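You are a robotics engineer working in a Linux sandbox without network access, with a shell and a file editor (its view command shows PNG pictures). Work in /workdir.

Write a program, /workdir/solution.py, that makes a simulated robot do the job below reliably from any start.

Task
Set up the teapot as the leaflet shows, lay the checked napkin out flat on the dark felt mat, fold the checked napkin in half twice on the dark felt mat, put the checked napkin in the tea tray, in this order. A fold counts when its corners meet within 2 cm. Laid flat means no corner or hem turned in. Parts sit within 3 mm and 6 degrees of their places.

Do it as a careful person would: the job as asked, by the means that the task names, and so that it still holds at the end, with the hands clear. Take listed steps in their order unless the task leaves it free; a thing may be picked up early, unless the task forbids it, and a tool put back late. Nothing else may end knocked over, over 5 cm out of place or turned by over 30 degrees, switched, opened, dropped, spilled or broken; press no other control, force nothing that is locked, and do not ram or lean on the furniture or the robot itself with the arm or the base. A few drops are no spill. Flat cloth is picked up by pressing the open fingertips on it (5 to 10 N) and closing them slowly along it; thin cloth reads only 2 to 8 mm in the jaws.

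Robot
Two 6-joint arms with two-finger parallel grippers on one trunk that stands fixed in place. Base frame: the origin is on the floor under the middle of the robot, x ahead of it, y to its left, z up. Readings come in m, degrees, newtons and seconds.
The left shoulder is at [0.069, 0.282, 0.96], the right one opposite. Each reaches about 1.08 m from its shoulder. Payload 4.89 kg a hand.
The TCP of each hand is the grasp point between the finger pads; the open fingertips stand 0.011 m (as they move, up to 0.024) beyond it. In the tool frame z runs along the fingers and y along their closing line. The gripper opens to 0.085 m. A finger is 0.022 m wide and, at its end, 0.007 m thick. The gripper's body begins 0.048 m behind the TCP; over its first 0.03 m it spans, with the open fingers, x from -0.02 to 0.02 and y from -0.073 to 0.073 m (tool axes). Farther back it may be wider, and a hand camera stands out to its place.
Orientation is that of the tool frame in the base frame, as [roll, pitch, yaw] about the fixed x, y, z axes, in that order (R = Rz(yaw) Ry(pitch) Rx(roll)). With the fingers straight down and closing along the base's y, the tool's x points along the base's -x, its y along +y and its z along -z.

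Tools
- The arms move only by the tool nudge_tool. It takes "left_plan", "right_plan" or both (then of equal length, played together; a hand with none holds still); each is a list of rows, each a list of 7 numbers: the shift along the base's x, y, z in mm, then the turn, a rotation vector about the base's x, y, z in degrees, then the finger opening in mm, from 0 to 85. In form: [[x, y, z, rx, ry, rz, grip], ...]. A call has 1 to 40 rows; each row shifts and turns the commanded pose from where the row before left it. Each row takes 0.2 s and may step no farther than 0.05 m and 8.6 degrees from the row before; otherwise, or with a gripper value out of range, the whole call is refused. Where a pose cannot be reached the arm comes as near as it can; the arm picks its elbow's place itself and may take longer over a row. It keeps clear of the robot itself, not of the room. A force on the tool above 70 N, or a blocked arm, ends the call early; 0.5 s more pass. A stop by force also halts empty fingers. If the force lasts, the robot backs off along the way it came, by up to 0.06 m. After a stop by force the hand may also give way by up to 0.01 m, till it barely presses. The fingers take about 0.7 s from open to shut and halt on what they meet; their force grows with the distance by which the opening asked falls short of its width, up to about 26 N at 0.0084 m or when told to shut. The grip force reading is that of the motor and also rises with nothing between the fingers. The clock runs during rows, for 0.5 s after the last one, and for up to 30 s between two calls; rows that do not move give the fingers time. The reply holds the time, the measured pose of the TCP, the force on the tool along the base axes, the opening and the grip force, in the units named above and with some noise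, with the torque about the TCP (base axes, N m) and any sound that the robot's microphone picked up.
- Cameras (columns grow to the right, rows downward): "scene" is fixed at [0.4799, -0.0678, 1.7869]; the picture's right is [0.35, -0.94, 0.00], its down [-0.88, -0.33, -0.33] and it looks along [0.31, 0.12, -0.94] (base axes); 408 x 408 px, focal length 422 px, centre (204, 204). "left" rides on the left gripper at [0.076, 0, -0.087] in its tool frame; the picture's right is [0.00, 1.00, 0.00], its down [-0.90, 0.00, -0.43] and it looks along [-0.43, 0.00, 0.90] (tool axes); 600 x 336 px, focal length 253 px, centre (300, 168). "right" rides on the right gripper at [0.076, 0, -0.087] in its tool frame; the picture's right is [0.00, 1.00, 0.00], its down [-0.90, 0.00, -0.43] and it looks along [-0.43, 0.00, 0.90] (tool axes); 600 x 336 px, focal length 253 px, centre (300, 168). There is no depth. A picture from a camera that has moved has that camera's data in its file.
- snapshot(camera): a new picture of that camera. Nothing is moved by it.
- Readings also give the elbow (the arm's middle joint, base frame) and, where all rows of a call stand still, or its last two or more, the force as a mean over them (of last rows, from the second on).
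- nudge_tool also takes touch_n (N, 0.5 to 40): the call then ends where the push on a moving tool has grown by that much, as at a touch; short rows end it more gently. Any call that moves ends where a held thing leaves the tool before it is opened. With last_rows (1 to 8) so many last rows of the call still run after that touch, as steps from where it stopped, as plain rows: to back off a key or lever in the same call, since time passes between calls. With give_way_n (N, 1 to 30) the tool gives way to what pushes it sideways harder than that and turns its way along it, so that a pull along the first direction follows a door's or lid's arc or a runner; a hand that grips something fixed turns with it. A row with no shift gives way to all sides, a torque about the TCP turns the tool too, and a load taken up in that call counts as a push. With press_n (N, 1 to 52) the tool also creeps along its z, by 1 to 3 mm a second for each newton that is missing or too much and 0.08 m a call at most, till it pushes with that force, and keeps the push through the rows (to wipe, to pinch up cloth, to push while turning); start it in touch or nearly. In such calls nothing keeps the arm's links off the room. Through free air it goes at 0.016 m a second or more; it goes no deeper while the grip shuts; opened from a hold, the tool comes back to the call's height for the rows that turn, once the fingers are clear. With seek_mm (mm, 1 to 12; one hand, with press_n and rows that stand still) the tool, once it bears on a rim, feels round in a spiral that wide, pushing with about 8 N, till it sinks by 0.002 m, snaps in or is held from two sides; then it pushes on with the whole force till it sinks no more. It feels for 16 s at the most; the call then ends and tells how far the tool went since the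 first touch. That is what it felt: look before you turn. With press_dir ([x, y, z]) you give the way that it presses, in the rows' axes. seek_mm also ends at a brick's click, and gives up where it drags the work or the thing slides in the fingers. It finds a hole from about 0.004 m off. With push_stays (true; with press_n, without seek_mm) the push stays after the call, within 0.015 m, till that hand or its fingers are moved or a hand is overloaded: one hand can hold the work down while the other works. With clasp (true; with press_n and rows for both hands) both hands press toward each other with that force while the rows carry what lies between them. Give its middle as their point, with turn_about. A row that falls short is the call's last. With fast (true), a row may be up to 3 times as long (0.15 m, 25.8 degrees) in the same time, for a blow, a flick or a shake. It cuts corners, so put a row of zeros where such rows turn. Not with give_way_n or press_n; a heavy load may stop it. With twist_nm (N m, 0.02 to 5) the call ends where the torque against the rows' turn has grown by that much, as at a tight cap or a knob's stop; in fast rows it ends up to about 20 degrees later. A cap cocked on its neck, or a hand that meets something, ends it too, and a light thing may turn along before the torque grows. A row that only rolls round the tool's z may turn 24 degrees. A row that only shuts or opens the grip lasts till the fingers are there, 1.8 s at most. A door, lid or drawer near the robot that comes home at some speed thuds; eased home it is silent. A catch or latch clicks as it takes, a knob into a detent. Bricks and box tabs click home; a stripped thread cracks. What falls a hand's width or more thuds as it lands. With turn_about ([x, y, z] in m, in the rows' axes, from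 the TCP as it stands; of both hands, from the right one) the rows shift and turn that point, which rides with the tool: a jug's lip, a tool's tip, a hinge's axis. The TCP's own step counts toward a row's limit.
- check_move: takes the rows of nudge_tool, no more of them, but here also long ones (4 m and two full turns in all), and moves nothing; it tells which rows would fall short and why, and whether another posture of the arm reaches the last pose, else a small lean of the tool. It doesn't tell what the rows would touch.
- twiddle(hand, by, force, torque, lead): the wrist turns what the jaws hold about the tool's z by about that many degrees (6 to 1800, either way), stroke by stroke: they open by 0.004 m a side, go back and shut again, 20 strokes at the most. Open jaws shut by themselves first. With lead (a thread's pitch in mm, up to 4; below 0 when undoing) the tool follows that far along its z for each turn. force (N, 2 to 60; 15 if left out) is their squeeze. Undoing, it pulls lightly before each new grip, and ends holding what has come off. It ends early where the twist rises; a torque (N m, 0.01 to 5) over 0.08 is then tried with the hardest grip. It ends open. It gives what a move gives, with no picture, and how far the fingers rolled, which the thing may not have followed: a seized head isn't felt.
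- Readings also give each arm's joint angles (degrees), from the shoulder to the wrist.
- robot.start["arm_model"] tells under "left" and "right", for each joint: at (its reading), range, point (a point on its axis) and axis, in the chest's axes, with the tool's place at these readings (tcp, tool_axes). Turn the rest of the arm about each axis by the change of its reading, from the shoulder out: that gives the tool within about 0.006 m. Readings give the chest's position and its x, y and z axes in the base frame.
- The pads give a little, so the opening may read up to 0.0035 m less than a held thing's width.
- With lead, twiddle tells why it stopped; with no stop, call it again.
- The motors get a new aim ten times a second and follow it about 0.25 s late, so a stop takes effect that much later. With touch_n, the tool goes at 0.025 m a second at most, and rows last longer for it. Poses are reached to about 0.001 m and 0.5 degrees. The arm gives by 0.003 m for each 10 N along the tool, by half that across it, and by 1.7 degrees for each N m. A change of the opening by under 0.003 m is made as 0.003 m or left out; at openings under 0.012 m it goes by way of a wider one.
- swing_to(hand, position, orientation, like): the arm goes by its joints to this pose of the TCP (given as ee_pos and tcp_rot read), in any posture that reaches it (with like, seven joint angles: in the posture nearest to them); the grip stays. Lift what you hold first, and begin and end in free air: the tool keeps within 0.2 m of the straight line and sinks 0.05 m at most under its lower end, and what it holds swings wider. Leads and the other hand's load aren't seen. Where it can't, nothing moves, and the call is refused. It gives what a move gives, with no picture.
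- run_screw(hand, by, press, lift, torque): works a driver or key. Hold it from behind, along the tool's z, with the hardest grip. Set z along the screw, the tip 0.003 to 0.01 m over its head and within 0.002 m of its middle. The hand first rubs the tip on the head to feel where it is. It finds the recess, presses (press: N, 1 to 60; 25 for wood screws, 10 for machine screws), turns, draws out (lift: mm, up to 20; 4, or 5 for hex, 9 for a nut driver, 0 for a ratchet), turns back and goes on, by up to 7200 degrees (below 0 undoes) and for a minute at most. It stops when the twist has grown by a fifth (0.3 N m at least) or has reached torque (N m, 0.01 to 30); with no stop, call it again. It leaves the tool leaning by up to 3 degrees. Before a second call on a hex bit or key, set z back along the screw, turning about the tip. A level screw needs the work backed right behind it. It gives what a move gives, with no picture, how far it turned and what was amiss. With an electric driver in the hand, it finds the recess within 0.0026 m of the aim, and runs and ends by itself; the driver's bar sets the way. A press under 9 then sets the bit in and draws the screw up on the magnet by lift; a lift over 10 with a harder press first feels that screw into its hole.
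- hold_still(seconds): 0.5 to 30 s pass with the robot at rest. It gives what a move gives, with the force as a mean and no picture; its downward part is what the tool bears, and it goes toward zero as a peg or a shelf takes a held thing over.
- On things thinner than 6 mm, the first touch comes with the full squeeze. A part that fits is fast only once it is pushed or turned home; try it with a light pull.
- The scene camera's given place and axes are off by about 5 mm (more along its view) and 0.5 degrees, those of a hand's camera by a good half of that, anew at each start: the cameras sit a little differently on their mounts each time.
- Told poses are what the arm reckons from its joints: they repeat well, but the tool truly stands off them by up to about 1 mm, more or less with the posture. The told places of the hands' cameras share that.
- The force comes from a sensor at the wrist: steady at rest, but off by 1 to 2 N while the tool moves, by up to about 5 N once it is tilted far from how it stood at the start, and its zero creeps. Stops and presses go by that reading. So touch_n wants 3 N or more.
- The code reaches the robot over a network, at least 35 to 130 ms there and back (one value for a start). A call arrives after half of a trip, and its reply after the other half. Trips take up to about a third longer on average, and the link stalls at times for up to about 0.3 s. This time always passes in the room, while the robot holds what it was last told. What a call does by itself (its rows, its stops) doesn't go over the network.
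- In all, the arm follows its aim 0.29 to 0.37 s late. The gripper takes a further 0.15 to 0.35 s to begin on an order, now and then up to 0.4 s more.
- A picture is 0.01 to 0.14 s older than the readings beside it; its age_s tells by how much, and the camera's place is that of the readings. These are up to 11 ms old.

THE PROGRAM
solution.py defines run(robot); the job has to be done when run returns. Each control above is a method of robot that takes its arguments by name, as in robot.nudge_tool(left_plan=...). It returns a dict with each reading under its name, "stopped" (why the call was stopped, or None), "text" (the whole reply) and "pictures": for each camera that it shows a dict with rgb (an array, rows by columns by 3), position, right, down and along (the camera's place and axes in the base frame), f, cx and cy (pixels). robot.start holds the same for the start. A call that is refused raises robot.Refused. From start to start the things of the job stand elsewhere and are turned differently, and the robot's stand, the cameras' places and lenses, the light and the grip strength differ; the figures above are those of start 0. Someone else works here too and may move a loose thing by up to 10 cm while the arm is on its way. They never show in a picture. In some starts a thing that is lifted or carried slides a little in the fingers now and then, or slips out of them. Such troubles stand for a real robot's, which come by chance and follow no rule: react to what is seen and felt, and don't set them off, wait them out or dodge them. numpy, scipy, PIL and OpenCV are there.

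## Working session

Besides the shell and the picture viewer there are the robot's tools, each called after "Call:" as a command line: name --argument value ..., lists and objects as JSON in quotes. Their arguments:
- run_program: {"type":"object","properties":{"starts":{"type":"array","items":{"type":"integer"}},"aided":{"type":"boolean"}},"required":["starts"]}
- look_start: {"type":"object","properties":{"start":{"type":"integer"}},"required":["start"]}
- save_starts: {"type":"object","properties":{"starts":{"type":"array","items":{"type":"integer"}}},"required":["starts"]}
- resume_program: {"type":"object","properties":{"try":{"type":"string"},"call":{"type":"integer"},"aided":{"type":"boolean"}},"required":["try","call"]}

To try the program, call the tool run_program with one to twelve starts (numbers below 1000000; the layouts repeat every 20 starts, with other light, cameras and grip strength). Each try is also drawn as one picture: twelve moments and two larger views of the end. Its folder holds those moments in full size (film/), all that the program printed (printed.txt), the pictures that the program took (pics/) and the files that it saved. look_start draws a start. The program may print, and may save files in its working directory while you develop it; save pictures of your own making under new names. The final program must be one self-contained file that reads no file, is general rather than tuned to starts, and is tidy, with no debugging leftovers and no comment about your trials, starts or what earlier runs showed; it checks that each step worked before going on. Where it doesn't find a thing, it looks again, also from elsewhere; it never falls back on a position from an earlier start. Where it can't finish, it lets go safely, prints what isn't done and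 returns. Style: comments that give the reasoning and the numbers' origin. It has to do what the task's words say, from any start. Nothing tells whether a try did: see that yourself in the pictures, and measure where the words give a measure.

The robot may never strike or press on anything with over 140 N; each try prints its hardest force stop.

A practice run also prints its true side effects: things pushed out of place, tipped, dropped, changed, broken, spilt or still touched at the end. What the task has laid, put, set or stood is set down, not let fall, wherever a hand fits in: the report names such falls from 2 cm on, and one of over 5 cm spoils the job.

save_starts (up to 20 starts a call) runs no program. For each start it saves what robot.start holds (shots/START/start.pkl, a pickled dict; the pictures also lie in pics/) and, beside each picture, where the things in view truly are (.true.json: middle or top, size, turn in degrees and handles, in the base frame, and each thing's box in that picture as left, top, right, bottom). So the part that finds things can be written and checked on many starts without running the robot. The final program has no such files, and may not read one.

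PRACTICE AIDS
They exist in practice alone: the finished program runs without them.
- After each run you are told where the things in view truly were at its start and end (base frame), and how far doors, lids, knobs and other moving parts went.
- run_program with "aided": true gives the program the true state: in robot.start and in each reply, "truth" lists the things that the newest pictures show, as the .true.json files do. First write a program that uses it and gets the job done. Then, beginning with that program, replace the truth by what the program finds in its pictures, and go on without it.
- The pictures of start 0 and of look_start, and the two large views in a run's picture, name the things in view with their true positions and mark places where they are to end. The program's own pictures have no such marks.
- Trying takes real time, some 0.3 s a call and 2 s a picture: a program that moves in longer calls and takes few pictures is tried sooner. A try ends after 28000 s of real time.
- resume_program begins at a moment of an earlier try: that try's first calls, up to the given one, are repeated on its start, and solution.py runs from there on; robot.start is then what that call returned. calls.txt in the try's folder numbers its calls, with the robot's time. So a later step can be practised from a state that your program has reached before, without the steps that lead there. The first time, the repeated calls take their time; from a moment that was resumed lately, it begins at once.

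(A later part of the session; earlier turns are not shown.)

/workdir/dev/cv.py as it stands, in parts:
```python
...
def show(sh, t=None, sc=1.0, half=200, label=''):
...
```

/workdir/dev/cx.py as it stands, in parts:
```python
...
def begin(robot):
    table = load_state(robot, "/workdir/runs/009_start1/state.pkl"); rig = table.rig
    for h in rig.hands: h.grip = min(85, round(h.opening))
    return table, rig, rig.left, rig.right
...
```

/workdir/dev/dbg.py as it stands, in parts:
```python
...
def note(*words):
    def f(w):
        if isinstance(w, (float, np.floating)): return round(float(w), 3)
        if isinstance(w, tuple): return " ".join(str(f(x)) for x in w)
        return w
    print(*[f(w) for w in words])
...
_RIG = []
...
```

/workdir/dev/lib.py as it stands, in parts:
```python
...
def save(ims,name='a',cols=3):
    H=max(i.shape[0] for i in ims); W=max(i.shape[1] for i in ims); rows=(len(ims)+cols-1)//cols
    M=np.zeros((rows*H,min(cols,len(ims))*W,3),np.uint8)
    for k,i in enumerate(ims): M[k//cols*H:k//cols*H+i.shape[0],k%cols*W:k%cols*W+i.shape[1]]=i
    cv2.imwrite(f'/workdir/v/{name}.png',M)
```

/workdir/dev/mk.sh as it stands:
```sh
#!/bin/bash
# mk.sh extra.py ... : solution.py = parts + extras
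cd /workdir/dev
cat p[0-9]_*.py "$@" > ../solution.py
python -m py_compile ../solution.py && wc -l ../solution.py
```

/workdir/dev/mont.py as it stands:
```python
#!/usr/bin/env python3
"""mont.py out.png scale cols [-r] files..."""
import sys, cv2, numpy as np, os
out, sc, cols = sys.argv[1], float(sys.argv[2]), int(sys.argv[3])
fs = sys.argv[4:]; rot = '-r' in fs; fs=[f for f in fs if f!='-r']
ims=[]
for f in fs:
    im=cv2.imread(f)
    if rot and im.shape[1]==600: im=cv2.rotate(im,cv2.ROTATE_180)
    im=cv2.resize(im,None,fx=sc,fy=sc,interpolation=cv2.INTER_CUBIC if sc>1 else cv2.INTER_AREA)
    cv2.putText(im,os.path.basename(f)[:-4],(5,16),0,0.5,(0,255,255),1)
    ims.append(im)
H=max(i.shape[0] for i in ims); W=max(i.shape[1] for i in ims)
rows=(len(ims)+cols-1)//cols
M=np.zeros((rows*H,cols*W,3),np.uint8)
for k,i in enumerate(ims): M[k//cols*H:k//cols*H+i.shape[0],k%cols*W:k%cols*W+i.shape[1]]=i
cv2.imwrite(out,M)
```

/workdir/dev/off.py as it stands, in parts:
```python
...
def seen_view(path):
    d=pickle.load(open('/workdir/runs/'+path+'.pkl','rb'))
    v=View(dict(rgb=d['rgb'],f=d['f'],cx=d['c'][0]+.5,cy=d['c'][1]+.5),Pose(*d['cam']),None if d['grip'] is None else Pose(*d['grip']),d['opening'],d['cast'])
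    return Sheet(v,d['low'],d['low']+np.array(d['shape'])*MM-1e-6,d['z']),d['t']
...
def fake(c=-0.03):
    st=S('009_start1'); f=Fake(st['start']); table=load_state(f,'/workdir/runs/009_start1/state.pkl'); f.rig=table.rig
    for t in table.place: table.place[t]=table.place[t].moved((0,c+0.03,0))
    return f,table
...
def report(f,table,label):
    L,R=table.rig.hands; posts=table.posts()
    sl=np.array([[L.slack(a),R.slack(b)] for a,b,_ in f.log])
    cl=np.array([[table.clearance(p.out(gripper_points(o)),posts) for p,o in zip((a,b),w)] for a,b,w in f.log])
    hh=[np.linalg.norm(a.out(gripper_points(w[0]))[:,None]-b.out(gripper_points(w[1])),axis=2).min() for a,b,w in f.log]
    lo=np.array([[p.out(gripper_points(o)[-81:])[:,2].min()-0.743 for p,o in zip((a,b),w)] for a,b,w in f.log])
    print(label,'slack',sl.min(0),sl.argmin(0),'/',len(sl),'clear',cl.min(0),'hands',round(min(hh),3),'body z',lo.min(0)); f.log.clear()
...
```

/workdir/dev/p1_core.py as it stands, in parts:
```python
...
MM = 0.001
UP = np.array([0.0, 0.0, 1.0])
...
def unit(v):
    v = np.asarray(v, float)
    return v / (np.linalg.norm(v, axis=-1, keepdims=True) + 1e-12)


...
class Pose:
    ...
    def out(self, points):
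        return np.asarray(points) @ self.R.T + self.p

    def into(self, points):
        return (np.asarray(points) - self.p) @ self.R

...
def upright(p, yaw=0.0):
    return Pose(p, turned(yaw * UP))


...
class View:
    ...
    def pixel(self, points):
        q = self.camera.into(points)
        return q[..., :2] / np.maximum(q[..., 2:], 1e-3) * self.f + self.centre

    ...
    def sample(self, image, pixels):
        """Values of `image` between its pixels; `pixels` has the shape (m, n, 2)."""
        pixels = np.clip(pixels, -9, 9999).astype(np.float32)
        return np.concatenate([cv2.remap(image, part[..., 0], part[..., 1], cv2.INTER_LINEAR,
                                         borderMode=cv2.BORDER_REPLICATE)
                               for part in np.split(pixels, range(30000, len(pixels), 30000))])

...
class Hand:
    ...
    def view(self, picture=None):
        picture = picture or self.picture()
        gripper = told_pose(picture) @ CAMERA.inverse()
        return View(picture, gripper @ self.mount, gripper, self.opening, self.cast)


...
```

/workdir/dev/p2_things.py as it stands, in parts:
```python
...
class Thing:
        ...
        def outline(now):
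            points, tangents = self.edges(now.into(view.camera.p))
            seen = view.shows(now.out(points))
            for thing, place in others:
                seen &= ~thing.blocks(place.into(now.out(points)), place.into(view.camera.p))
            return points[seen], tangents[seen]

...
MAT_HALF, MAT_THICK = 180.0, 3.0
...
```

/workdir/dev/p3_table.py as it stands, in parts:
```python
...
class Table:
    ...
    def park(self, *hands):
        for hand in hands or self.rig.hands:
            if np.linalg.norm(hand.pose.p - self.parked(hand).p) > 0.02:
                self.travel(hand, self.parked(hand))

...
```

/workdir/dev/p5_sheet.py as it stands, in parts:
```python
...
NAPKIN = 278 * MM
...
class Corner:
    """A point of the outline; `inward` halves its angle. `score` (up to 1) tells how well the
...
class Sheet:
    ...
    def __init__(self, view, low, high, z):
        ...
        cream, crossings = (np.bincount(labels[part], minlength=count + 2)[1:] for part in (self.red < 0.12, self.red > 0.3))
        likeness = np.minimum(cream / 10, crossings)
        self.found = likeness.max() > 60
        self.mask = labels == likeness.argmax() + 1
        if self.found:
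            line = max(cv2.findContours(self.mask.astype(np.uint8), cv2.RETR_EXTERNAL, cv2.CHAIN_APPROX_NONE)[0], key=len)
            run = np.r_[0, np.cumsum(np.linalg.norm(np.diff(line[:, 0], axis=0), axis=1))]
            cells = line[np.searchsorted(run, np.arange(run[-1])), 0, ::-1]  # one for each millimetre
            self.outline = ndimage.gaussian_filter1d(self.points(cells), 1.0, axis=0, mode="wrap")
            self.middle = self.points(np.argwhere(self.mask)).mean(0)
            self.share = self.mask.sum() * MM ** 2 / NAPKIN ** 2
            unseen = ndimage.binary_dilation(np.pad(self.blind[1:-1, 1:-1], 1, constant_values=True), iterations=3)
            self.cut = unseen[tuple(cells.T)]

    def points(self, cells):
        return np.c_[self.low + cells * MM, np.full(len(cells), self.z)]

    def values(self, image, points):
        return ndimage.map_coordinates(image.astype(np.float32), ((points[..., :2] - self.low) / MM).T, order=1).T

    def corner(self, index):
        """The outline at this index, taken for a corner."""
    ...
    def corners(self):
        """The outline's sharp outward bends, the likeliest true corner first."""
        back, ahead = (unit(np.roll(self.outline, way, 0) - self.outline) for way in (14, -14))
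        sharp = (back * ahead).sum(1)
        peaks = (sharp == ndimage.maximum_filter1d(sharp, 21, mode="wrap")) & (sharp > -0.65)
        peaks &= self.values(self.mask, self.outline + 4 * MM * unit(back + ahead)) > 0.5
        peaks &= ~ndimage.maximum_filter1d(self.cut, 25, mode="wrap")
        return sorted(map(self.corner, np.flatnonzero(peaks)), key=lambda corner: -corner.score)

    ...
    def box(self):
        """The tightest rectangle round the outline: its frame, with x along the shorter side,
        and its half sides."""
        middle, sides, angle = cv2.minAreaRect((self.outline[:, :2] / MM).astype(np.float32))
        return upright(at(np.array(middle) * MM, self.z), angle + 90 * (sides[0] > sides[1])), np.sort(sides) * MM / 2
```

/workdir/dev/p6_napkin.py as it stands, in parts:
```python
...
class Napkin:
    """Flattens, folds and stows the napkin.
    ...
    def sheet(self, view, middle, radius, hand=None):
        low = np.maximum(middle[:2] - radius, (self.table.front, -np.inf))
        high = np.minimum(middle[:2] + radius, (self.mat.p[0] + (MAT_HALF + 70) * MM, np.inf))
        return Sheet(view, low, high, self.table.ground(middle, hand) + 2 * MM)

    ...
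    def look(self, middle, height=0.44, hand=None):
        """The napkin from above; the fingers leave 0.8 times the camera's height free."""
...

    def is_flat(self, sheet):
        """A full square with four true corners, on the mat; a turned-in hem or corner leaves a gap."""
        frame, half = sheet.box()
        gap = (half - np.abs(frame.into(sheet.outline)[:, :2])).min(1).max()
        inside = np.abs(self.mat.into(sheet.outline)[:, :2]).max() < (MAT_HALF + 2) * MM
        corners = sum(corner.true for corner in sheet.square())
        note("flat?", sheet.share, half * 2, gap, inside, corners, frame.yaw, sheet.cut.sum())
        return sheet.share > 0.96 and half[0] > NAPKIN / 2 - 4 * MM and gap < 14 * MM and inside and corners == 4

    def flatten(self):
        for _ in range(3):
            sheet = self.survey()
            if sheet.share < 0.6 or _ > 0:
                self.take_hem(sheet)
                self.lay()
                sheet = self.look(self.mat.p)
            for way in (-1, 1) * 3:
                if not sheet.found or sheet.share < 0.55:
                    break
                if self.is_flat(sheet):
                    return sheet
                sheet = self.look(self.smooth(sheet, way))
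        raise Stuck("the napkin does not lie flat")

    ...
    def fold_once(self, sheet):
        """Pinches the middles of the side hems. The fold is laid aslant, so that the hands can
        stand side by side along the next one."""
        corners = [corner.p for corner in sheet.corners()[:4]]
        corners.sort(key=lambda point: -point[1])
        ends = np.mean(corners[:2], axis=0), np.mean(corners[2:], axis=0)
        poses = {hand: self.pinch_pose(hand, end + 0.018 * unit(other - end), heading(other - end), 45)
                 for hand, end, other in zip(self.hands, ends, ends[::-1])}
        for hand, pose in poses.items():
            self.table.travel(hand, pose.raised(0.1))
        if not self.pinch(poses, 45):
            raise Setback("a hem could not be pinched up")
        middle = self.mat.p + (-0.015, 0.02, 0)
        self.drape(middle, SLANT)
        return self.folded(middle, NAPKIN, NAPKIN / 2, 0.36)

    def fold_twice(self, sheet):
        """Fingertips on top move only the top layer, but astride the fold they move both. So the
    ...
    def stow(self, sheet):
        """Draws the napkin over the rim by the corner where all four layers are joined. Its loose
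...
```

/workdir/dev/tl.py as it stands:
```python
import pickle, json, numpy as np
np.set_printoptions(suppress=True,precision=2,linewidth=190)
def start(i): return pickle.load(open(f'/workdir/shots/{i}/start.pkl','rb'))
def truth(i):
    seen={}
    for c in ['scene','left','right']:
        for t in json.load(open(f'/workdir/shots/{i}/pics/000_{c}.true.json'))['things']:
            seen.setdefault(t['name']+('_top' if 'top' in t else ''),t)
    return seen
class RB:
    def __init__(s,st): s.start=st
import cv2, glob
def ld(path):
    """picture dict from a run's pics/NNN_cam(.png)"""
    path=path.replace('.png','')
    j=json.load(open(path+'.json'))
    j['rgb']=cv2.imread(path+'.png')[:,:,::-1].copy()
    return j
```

```bash
cd /workdir/dev; python - <<'E'
s=open('p5_sheet.py').read()
s=s.replace('''            self.outline = ndimage.gaussian_filter1d(self.points(cells), 1.0, axis=0, mode="wrap")
            self.middle = self.points(np.argwhere(self.mask)).mean(0)
            self.share = self.mask.sum() * MM ** 2 / NAPKIN ** 2
''','''            self.outline = self.sharpened(ndimage.gaussian_filter1d(self.points(cells), 1.0, axis=0, mode="wrap"))
            self.middle = self.points(np.argwhere(self.mask)).mean(0)
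            self.share = cv2.contourArea(self.outline[:, :2].astype(np.float32)) / NAPKIN ** 2
''')
s=s.replace('''    def values(self, image, points):''','''    def sharpened(self, line):
        """Blur spreads the bright cloth's tint by a pixel or two; its edge is where the colour changes fastest."""
        outward = unit(np.cross(np.roll(line, -4, 0) - np.roll(line, 4, 0), UP))
        outward *= np.sign(((line - line.mean(0)) * outward).sum())
        steps = np.arange(-6, 3.1, 0.5) * MM
        colours = self.view.sample(self.view.smooth, self.view.pixel(line[:, None] + steps[:, None] * outward[:, None]))
        slope = ndimage.uniform_filter1d(np.linalg.norm(colours[:, 4:] - colours[:, :-4], axis=2), 7, axis=0, mode="wrap")
        return line + ndimage.uniform_filter1d(steps[2:-2][slope.argmax(1)], 7, mode="wrap")[:, None] * outward

    def values(self, image, points):''')
s=s.replace("for way in (14, -14))","for way in (18, -18))").replace("(sharp > -0.65)","(sharp > -0.7)")
open('p5_sheet.py','w').write(s)
E
cat > t9.py <<'E'
from off import *
ims=[]
for p in ['037_start1/10look','037_start1/04look','037_start1/01look','035_start1/01look','035_start1/15look','035_start1/13look','035_start1/07look','035_start1/03look']:
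    sh,t=seen_view(p); ims.append(show(sh,t,1.1))
    K=np.array(t['own_corners'])
    print(p,round(sh.share,3),t['lies_open'],sh.box()[1]*2,[(round(np.linalg.norm((K-c.p)[:,:2],axis=1).min()*1000),round(float(c.score),2)) for c in sh.corners()])
save(ims,cols=4)
E
python t9.py
```

```text
037_start1/10look 0.988 1.0 [0.2831 0.2842] [(2, 0.96), (3, 0.94), (3, 0.93), (2, 0.9)]
037_start1/04look 0.975 0.99 [0.2818 0.2853] [(1, 0.96), (3, 0.94), (3, 0.94), (1, 0.91)]
037_start1/01look 0.928 0.93 [0.2728 0.2943] [(2, 0.96), (4, 0.95), (3, 0.93), (2, 0.92)]
035_start1/01look 0.307 0.33 [0.1599 0.227 ] [(1, 0.96), (5, 0.89), (4, 0.88), (33, 0.79), (60, 0.63), (98, 0.57), (61, 0.0)]
035_start1/15look 0.448 0.43 [0.1516 0.3652] [(10, 0.88), (93, 0.0), (25, 0.0), (26, 0.0), (32, 0.0), (24, 0.0)]
035_start1/13look 0.761 0.76 [0.2642 0.2665] [(2, 0.93), (25, 0.81), (2, 0.8), (14, 0.6)]
035_start1/07look 0.416 0.42 [0.2388 0.2546] [(1, 0.96)]
035_start1/03look 0.42 0.4 [0.1308 0.3743] [(1, 0.96), (43, 0.64), (86, 0.0), (30, 0.0), (21, 0.0)]
```

View /workdir/v/a.png

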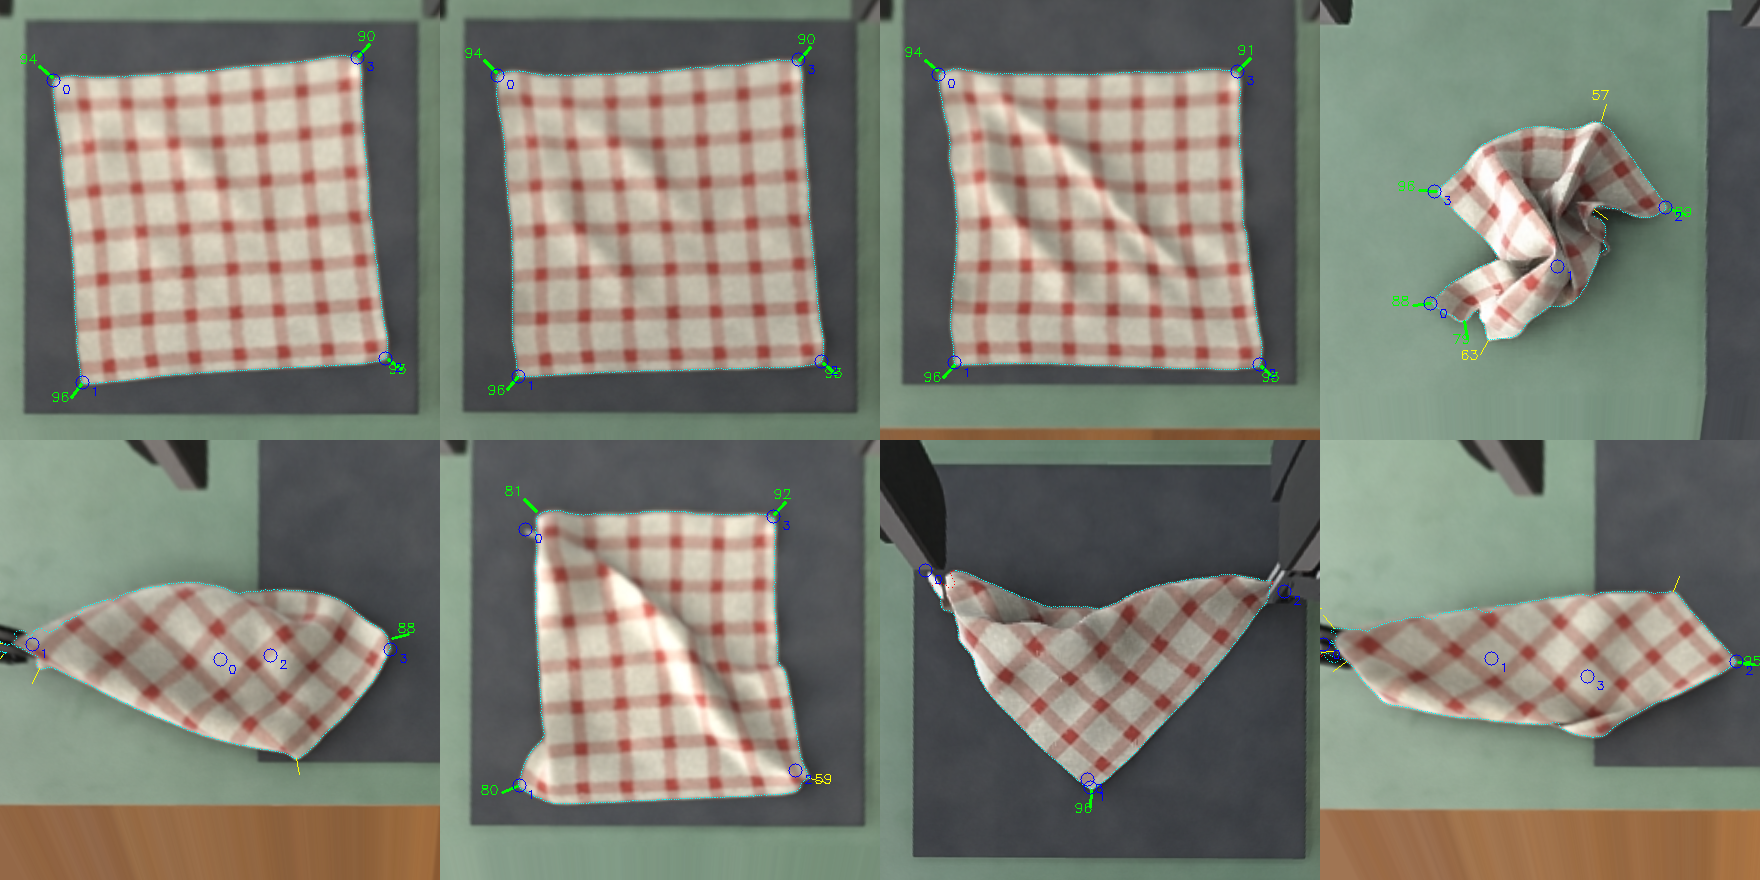

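```bash
cd /workdir/dev; python - <<'E'
s=open('p6_napkin.py').read()
a=s.index('    def is_flat(self'); b=s.index('    def flatten(')
new='''    def is_flat(self, sheet):
        """A full square with four true corners, on the mat; a turned-in hem or corner leaves a gap."""
        corners = sheet.square()
        ring = (np.array([corners[k].p[:2] for k in (0, 1, 3, 2)]) / MM).astype(np.float32)
        gap = max(cv2.pointPolygonTest(ring, tuple(point), True) for point in sheet.outline[::3, :2] / MM) * MM
        shortest = np.linalg.norm(ring - np.roll(ring, 1, 0), axis=1).min() * MM
        inside = np.abs(self.mat.into(sheet.outline)[:, :2]).max() < MAT_HALF * MM
        note("flat?", sheet.share, shortest, gap, inside, [round(c.score, 2) for c in corners], sheet.cut.sum())
        return sheet.share > 0.972 and shortest > NAPKIN - 7 * MM and gap < 8 * MM and inside \\
            and all(corner.true for corner in corners)

'''
s=s[:a]+new+s[b:]
s=s.replace('''        corners = [corner.p for corner in sheet.corners()[:4]]
        corners.sort(key=lambda point: -point[1])
        ends = np.mean(corners[:2], axis=0), np.mean(corners[2:], axis=0)
''','''        corners = np.array([corner.p for corner in sheet.square()])
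        ends = (corners[:2] + corners[2:]) / 2
''')
open('p6_napkin.py','w').write(s)
E
cat > t9.py <<'E'
from off import *
import lib; lib.snap=snap; lib.seen=seen; lib.note=note
class Sh:
    def __init__(s,p,yaw,half): s.f=upright(p,yaw); s.h=np.array(half); s.middle=s.f.p
    def box(s): return s.f,s.h
    def square(s): return [Corner(s.f.out((x*s.h[0],y*s.h[1],0)),None) for x in (-1,1) for y in (1,-1)]
for c in (0.07,-0.03,-0.13):
    f,table=fake(c); n=Napkin(table); L,R=n.hands
    n.folded=lambda *a: None; n.sheet=lambda *a: None; L.view=R.view=lambda: None
    table.park(); f.log.clear()
    n.fold_once(Sh((0.82,c,0.745),3,(0.139,0.139))); report(f,table,'f1 %.2f'%c)
    table.park(); f.log.clear()
    n.fold_twice(Sh(n.mat.p+(-0.015,0.02,0),52,(0.07,0.139))); report(f,table,'f2')
    table.park(); f.log.clear()
    n.stow(Sh(n.mat.p+(0,-0.04,0),0,(0.07,0.07))); report(f,table,'stow')
E
python t9.py | grep -v shut
```

```text
REACH right [np.float64(-0.011)]
f1 0.07 slack [ 0.1252 -0.0108] [12 72] / 100 clear [0.0974 0.0185] hands 0.153 body z [0.0245 0.0241]
f2 slack [0.0456 0.071 ] [71 14] / 131 clear [0.1    0.0308] hands 0.054 body z [0.0173 0.0241]
stow slack [0.4418 0.1025] [ 0 13] / 94 clear [0.1    0.0021] hands 0.484 body z [0.3151 0.0627]
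f1 -0.03 slack [0.0908 0.0305] [12 72] / 100 clear [0.0974 0.0185] hands 0.153 body z [0.0245 0.0241]
f2 slack [0.0168 0.1164] [ 69 101] / 129 clear [0.1    0.0308] hands 0.054 body z [0.0173 0.0241]
stow slack [0.4418 0.1458] [ 0 11] / 92 clear [0.1    0.0021] hands 0.564 body z [0.3151 0.0627]
f1 -0.13 slack [0.0462 0.062 ] [14 74] / 102 clear [0.0974 0.0185] hands 0.153 body z [0.0245 0.0241]
REACH left [np.float64(-0.017)]
f2 slack [-0.0219  0.1484] [ 68 100] / 128 clear [0.1    0.0308] hands 0.054 body z [0.0173 0.0241]
stow slack [0.4418 0.1781] [ 0 10] / 91 clear [0.1    0.0021] hands 0.65 body z [0.3151 0.0627]
```

```bash
cd /workdir/dev; cat > c25.py <<'E'
def run(robot):
    table, rig, L, R = begin(robot)
    n = Napkin(table); _RIG[:] = [None, rig]
    try:
        sh = n.look(n.mat.p); n.is_flat(sh)
        n.stow(n.fold_twice(n.fold_once(sh)))
    except (Stuck, Setback) as e:
        print("STUCK", e)
E
./mk.sh dbg.py cx.py c25.py
```

```text
1971 ../solution.py
```

Call:
resume_program --try "037_start1" --call 303 --aided true

```text
start 1: the program ran to its end; ended at 639 s after 54 calls; force stops 0; side effects: none; picture: runs/038_start1/film.png
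truly, at the start (base frame, m): tealight glass middle [0.716, -0.19, 0.749], turned 104.0 degrees; tealight middle [0.701, -0.1, 0.751], turned 128.0 degrees; warmer cross middle [0.724, 0.044, 0.75], turned -48.0 degrees; teapot middle [0.907, 0.044, 0.781], turned 112.0 degrees; tea infuser middle [0.791, -0.19, 0.773], turned -86.0 degrees; teapot lid middle [0.853, -0.113, 0.759], turned 176.0 degrees; checked napkin middle [0.797, 0.299, 0.758], its own corners [[0.742, 0.395, 0.757], [0.775, 0.283, 0.741], [0.828, 0.185, 0.741], [0.843, 0.395, 0.741]], 33% lying open; dark felt mat top [0.828, -0.03, 0.743], turned 180.0 degrees; tea tray top [0.843, -0.36, 0.746], turned 180.0 degrees; tea tray middle [0.843, -0.36, 0.752], turned -90.0 degrees
truly, at the end (base frame, m): tealight glass middle [0.97, -0.36, 0.758], turned 74.0 degrees; tealight middle [0.97, -0.36, 0.764], turned 105.0 degrees; warmer cross middle [0.97, -0.361, 0.789], turned -90.0 degrees; teapot middle [0.97, -0.358, 0.834], turned -90.0 degrees; tea infuser middle [0.971, -0.359, 0.852], turned -100.0 degrees; teapot lid middle [0.972, -0.359, 0.891], turned 159.0 degrees; checked napkin middle [0.849, -0.09, 0.757], its own corners [[0.91, 0.003, 0.744], [0.864, -0.134, 0.743], [0.902, -0.091, 0.744], [0.908, -0.009, 0.745]], 30% lying open; dark felt mat top [0.828, -0.03, 0.743], turned 180.0 degrees; tea tray top [0.843, -0.36, 0.746], turned 180.0 degrees
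01look t 529.9 open 1.0 top 0.75 K [[950, 122, 744], [676, 95, 745], [698, -180, 744], [971, -154, 744]] near 275.0 all 393.0
flat? 0.987 0.278 0.005 True [np.float64(0.96), np.float64(0.94), np.float64(0.94), np.float64(0.9)] 0
shut [('left', 2.0, 21.0), ('right', 2.0, 20.2)]
02look t 575.1 open 0.52 top 0.762 K [[747, 129, 747], [754, 127, 744], [968, -47, 751], [964, -42, 748]] near 8.0 all 283.0
folded? [0.1409 0.2883] 0.5 52.251 [ 0.8193 -0.0093  0.7435]
shut [('right', 1.7, 20.9)]
03clamp t 599.7 open 0.47 top 0.772 K [[746, 117, 748], [749, 119, 744], [954, -58, 750], [948, -54, 748]] near 7.0 all 272.0
shut [('left', 2.0, 20.4)]
04look t 628.2 open 0.3 top 0.799 K [[910, 3, 744], [864, -134, 743], [902, -91, 744], [908, -9, 745]] near 57.0 all 145.0
05look t 638.7 open 0.3 top 0.799 K [[910, 3, 744], [864, -134, 743], [902, -91, 744], [908, -9, 745]] near 57.0 all 145.0
folded? [0.1641 0.1826] 0.306 0.259 [ 0.8516 -0.082   0.7435]
STUCK the corners do not meet
```

```bash
cd /workdir/runs/038_start1; python ../../dev/mont.py /workdir/v/a.png 1.2 4 $(ls [0-9][0-9]*.png | head -30)
```

```text
(no output)
```

View /workdir/v/a.png

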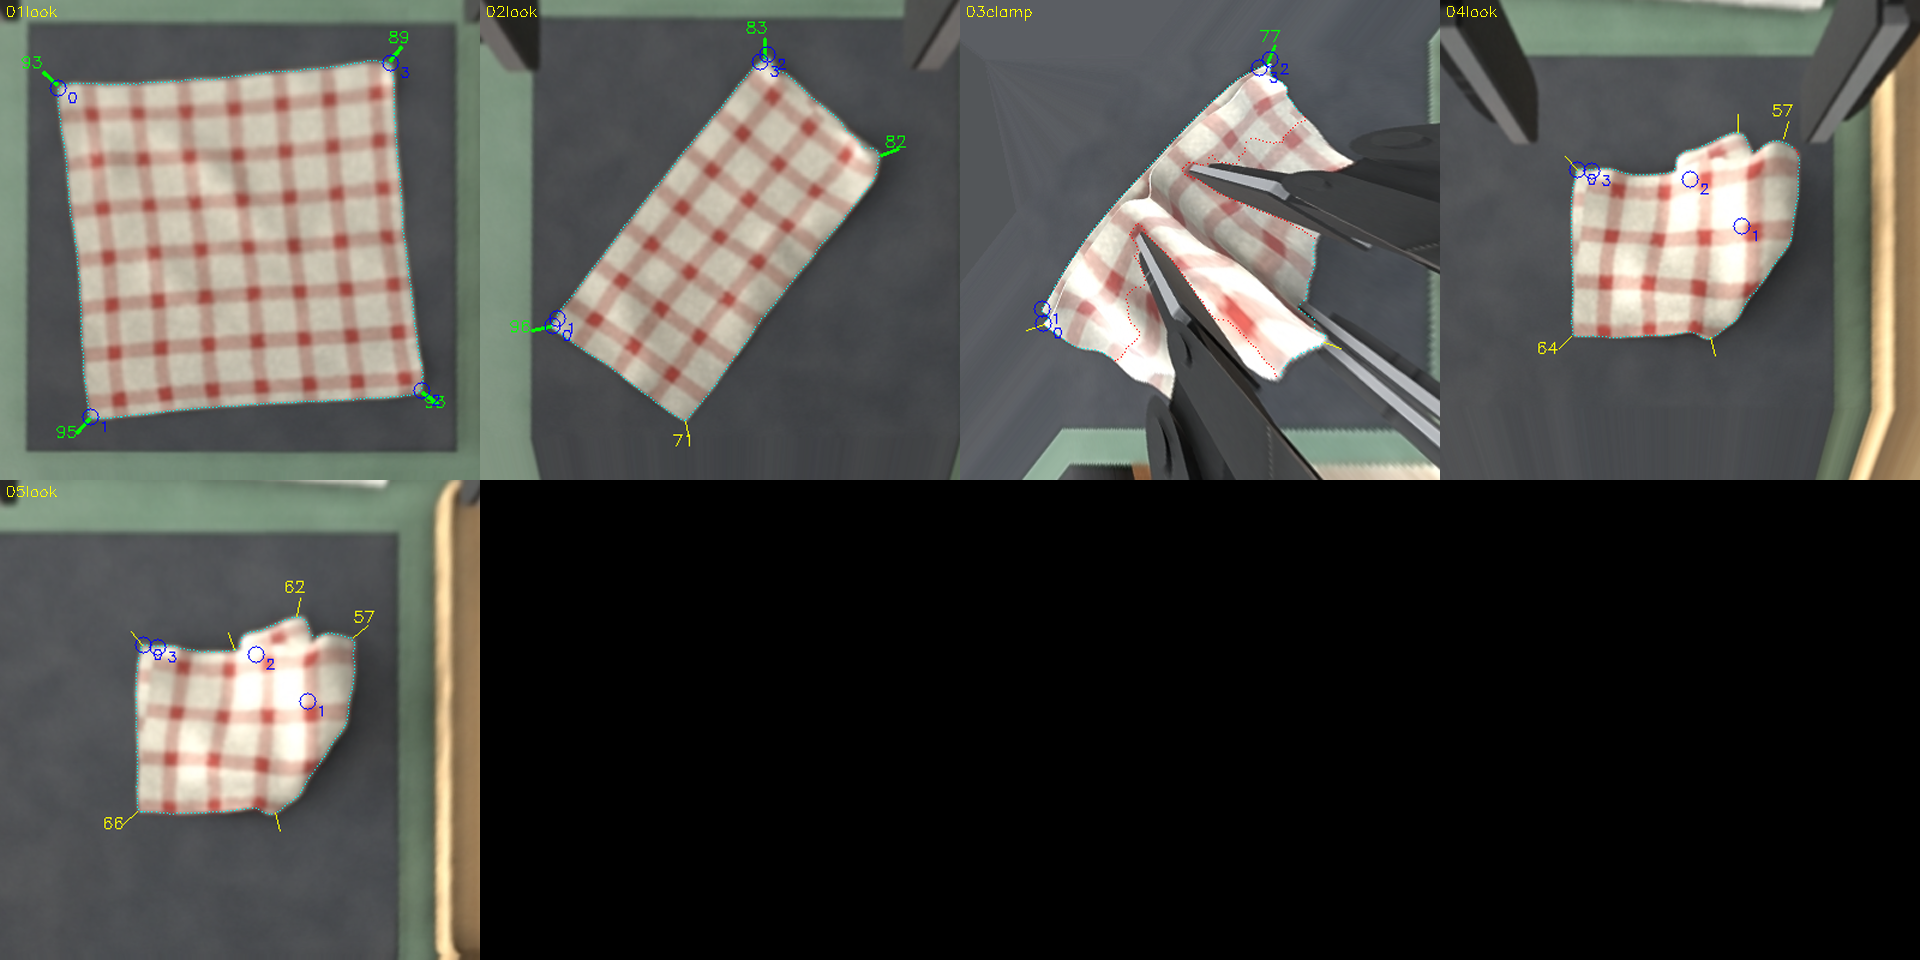

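```bash
cd /workdir/runs; sed -n '/^def run/,$p' 029_start1/solution.py; cut -c1-260 029_start1/printed.txt; ls 029_start1/*.png; sed -n '/^class Bar/,$p' ../dev/cx.py; sed -n 303,360p 038_start1/calls.txt | tr '\n' ';'
```

```text
def run(robot):
    table, rig, L, R = begin(robot)
    t = nap(rig, "t0")
    K = np.array(t["own_corners"])
    m = K.mean(0)
    u = unit(np.cross(at(K[0] - K[3], 0), UP)); print(heading(u))
    pinch(table, {L: (m - 0.137 * u, heading(u), 0, O)}, span=52, name="p", press=5)
    low = L.pose
    L.go(low.raised(0.04), speed=0.08, rest=1); st(rig, "up")
    L.go(low.raised(0.015), speed=0.08, rest=1); nap(rig, "l1", "left")
    R.go(R.pose.raised(0.02), tips_at(at(m, 0.86) + 0.03 * u, 10, heading(-u), 20))
    clamp(table, R, m - 0.035 * u, heading(-u), 20, 55, 0.01, "q")
    bar = Bar(table, (L, R), heading(u) + 90); bar.level(); print("apart", apart(tips(L), tips(R)))
    bar.go(bar.frame, (0, 0.16, 0), speed=0.1); st(rig, "up"); nap(rig, "h2", "right"); shot(rig, "scene", "s0")
    place = upright(table.place[MAT].p - (0.05, 0, 0), 0)
    bar.go(place, (0.11, 0.15, 40), speed=0.1, rest=1); shot(rig, "scene", "s1")
    bar.go(place, (0.1, 0.12, 45), (-0.02, 0.025, 50), (-0.075, 0.012, 50), speed=0.1, rest=1); st(rig, "down"); shot(rig, "scene", "s2")
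    slip_out(table, (L, R))
    table.park(L)
    t = top_view(table, R, (0.76, -0.03), "t1", 0.14); print("spread", spread(t))
t0 {'centre': [0.806, -0.02, 0.744], 'top_z': 0.758, 'own_corners': [[0.955, 0.016, 0.744], [0.95, 0.015, 0.745], [0.733, -0.15, 0.758], [0.735, -0.153, 0.744]], 'lies_open': 0.52}
-52.469185402739775
off left [-0.2222  0.2068  0.516 ]
F [np.float64(-0.4)]
pinched w 2.0 16.0 gf 20.5 0.0 None t 554.8
up w 2.0 16.0 gf 20.5 0.1 None t 556.4
l1 {'centre': [0.801, -0.011, 0.747], 'top_z': 0.778, 'own_corners': [[0.937, 0.024, 0.744], [0.932, 0.022, 0.745], [0.732, -0.126, 0.76], [0.735, -0.132, 0.744]], 'lies_open': 0.45}
off [ 0.1789 -0.0385  0.047 ]
clamped w 2.0 3.6 gf 20.8 3.7 None t 589.3
apart 0.10252083597224647
up w 2.0 3.6 gf 20.3 3.2 None t 591.7
h2 {'centre': [0.804, -0.015, 0.842], 'top_z': 0.918, 'own_corners': [[0.85, -0.049, 0.771], [0.853, -0.038, 0.78], [0.816, -0.076, 0.785], [0.833, -0.065, 0.77]], 'lies_open': 0.08}
down w 2.0 3.6 gf 20.8 3.8 None t 598.2
t1 {'centre': [0.761, -0.053, 0.746], 'top_z': 0.758, 'own_corners': [[0.831, -0.116, 0.745], [0.824, -0.113, 0.746], [0.821, -0.117, 0.744], [0.829, -0.116, 0.744]], 'lies_open': 0.28}
spread 0.010099504938362086
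029_start1/film.png
029_start1/h2.png
029_start1/l1.png
029_start1/pal.png
029_start1/pbl.png
029_start1/q0.png
029_start1/qa.png
029_start1/qb.png
029_start1/s0.png
029_start1/s1.png
029_start1/s2.png
029_start1/t0.png
029_start1/t1.png
class Bar:
    def __init__(self, table, hands, yaw):
        self.table, self.rig = table, table.rig
        self.frame = upright(np.mean([tips(h) for h in hands], 0), yaw)
        self.holds = {h: self.frame.inverse() @ h.pose for h in hands}
    def level(self):
        for h, p in self.holds.items():
            p.p[2] -= p.out((0, 0, tip_reach(0)))[2]
    def poses(self, h, place, P):
        return [upright(at(place.p, self.table.level[h]), place.yaw) @ Pose((x, 0, z), turned([0, -tilt, 0])) @ self.holds[h] for x, z, tilt in P]
    def go(self, place, *P, **kw):
        paths = {h: self.poses(h, place, P) for h in self.holds}
        for h in paths:
            if not h.reaches(*paths[h], spare=0): print("REACH", h.name, [round(h.slack(p), 3) for p in paths[h]])
        r = self.rig.go(paths, **kw)
        for h in paths:
            if np.linalg.norm(h.pose.p - paths[h][-1].p) > 0.004: print("SHORT", h.name, (h.pose.p - paths[h][-1].p) / MM, self.rig.reading["text"][:300])
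        return r
def clamp(table, hand, p, yaw, lean, span, z, name=None):
    hand.set_grip(span)
    g = tips_at(at(p, table.ground(p, hand) + z), 10, yaw, lean)
    hand.go(backed(g, 0.06), rest=1)
    if name: shot(table.rig, hand.name, name + "0")
    hand.go(g, speed=0.08, rest=1); print("off", (hand.pose.p - g.p) / MM)
    if name: shot(table.rig, hand.name, name + "a")
    table.rig.nudge({hand: [[0] * 6 + [w] for w in np.arange(span, 12, -6)] + [[0] * 7]}); hand.grip = 0
    if name: shot(table.rig, hand.name, name + "b")
    st(table.rig, "clamped")
def spread(t):
    K = np.array(t["own_corners"]); return max(np.linalg.norm(a - b) for a in K for b in K)
303 526.8 s snapshot;304 527.8 s hold_still;305 528.8 s nudge_tool;306 529.9 s nudge_tool;307 529.9 s snapshot;308 534.3 s nudge_tool;309 537.8 s nudge_tool;310 539.7 s nudge_tool;311 541.0 s nudge_tool;312 543.5 s nudge_tool;313 548.2 s nudge_tool;314 549.3 s nudge_tool;315 551.0 s nudge_tool;316 552.7 s nudge_tool;317 554.9 s nudge_tool;318 557.4 s nudge_tool;319 560.9 s nudge_tool;320 562.6 s nudge_tool;321 564.4 s nudge_tool;322 565.5 s nudge_tool;323 568.8 s nudge_tool;324 574.0 s nudge_tool;325 575.1 s nudge_tool;326 575.1 s snapshot;327 577.7 s nudge_tool;328 579.4 s nudge_tool;329 580.3 s nudge_tool;330 581.8 s nudge_tool;331 586.0 s nudge_tool;332 587.0 s nudge_tool;333 588.3 s nudge_tool;334 590.5 s nudge_tool;335 592.2 s nudge_tool;336 596.7 s nudge_tool;337 598.0 s nudge_tool;338 599.7 s nudge_tool;339 599.8 s snapshot;340 603.6 s nudge_tool;341 604.9 s nudge_tool;342 606.7 s nudge_tool;343 608.8 s nudge_tool;344 611.1 s nudge_tool;345 614.6 s nudge_tool;346 616.3 s nudge_tool;347 618.1 s nudge_tool;348 619.2 s nudge_tool;349 623.3 s nudge_tool;350 627.1 s nudge_tool;351 628.2 s nudge_tool;352 628.2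 s snapshot;353 632.8 s nudge_tool;354 632.8 s snapshot;355 636.6 s nudge_tool;356 638.7 s nudge_tool;357 638.7 s snapshot;
```

```bash
cd /workdir/runs; ls 038_start1/pics/*.png; python ../dev/mont.py /workdir/v/a.png 1 3 -r $(ls 029_start1/*.png | grep -v film) 038_start1/pics/*_left.png
```

```text
038_start1/pics/349_right.png
038_start1/pics/353_right.png
038_start1/pics/373_right.png
038_start1/pics/387_left.png
038_start1/pics/401_right.png
038_start1/pics/403_scene.png
038_start1/pics/406_right.png
```

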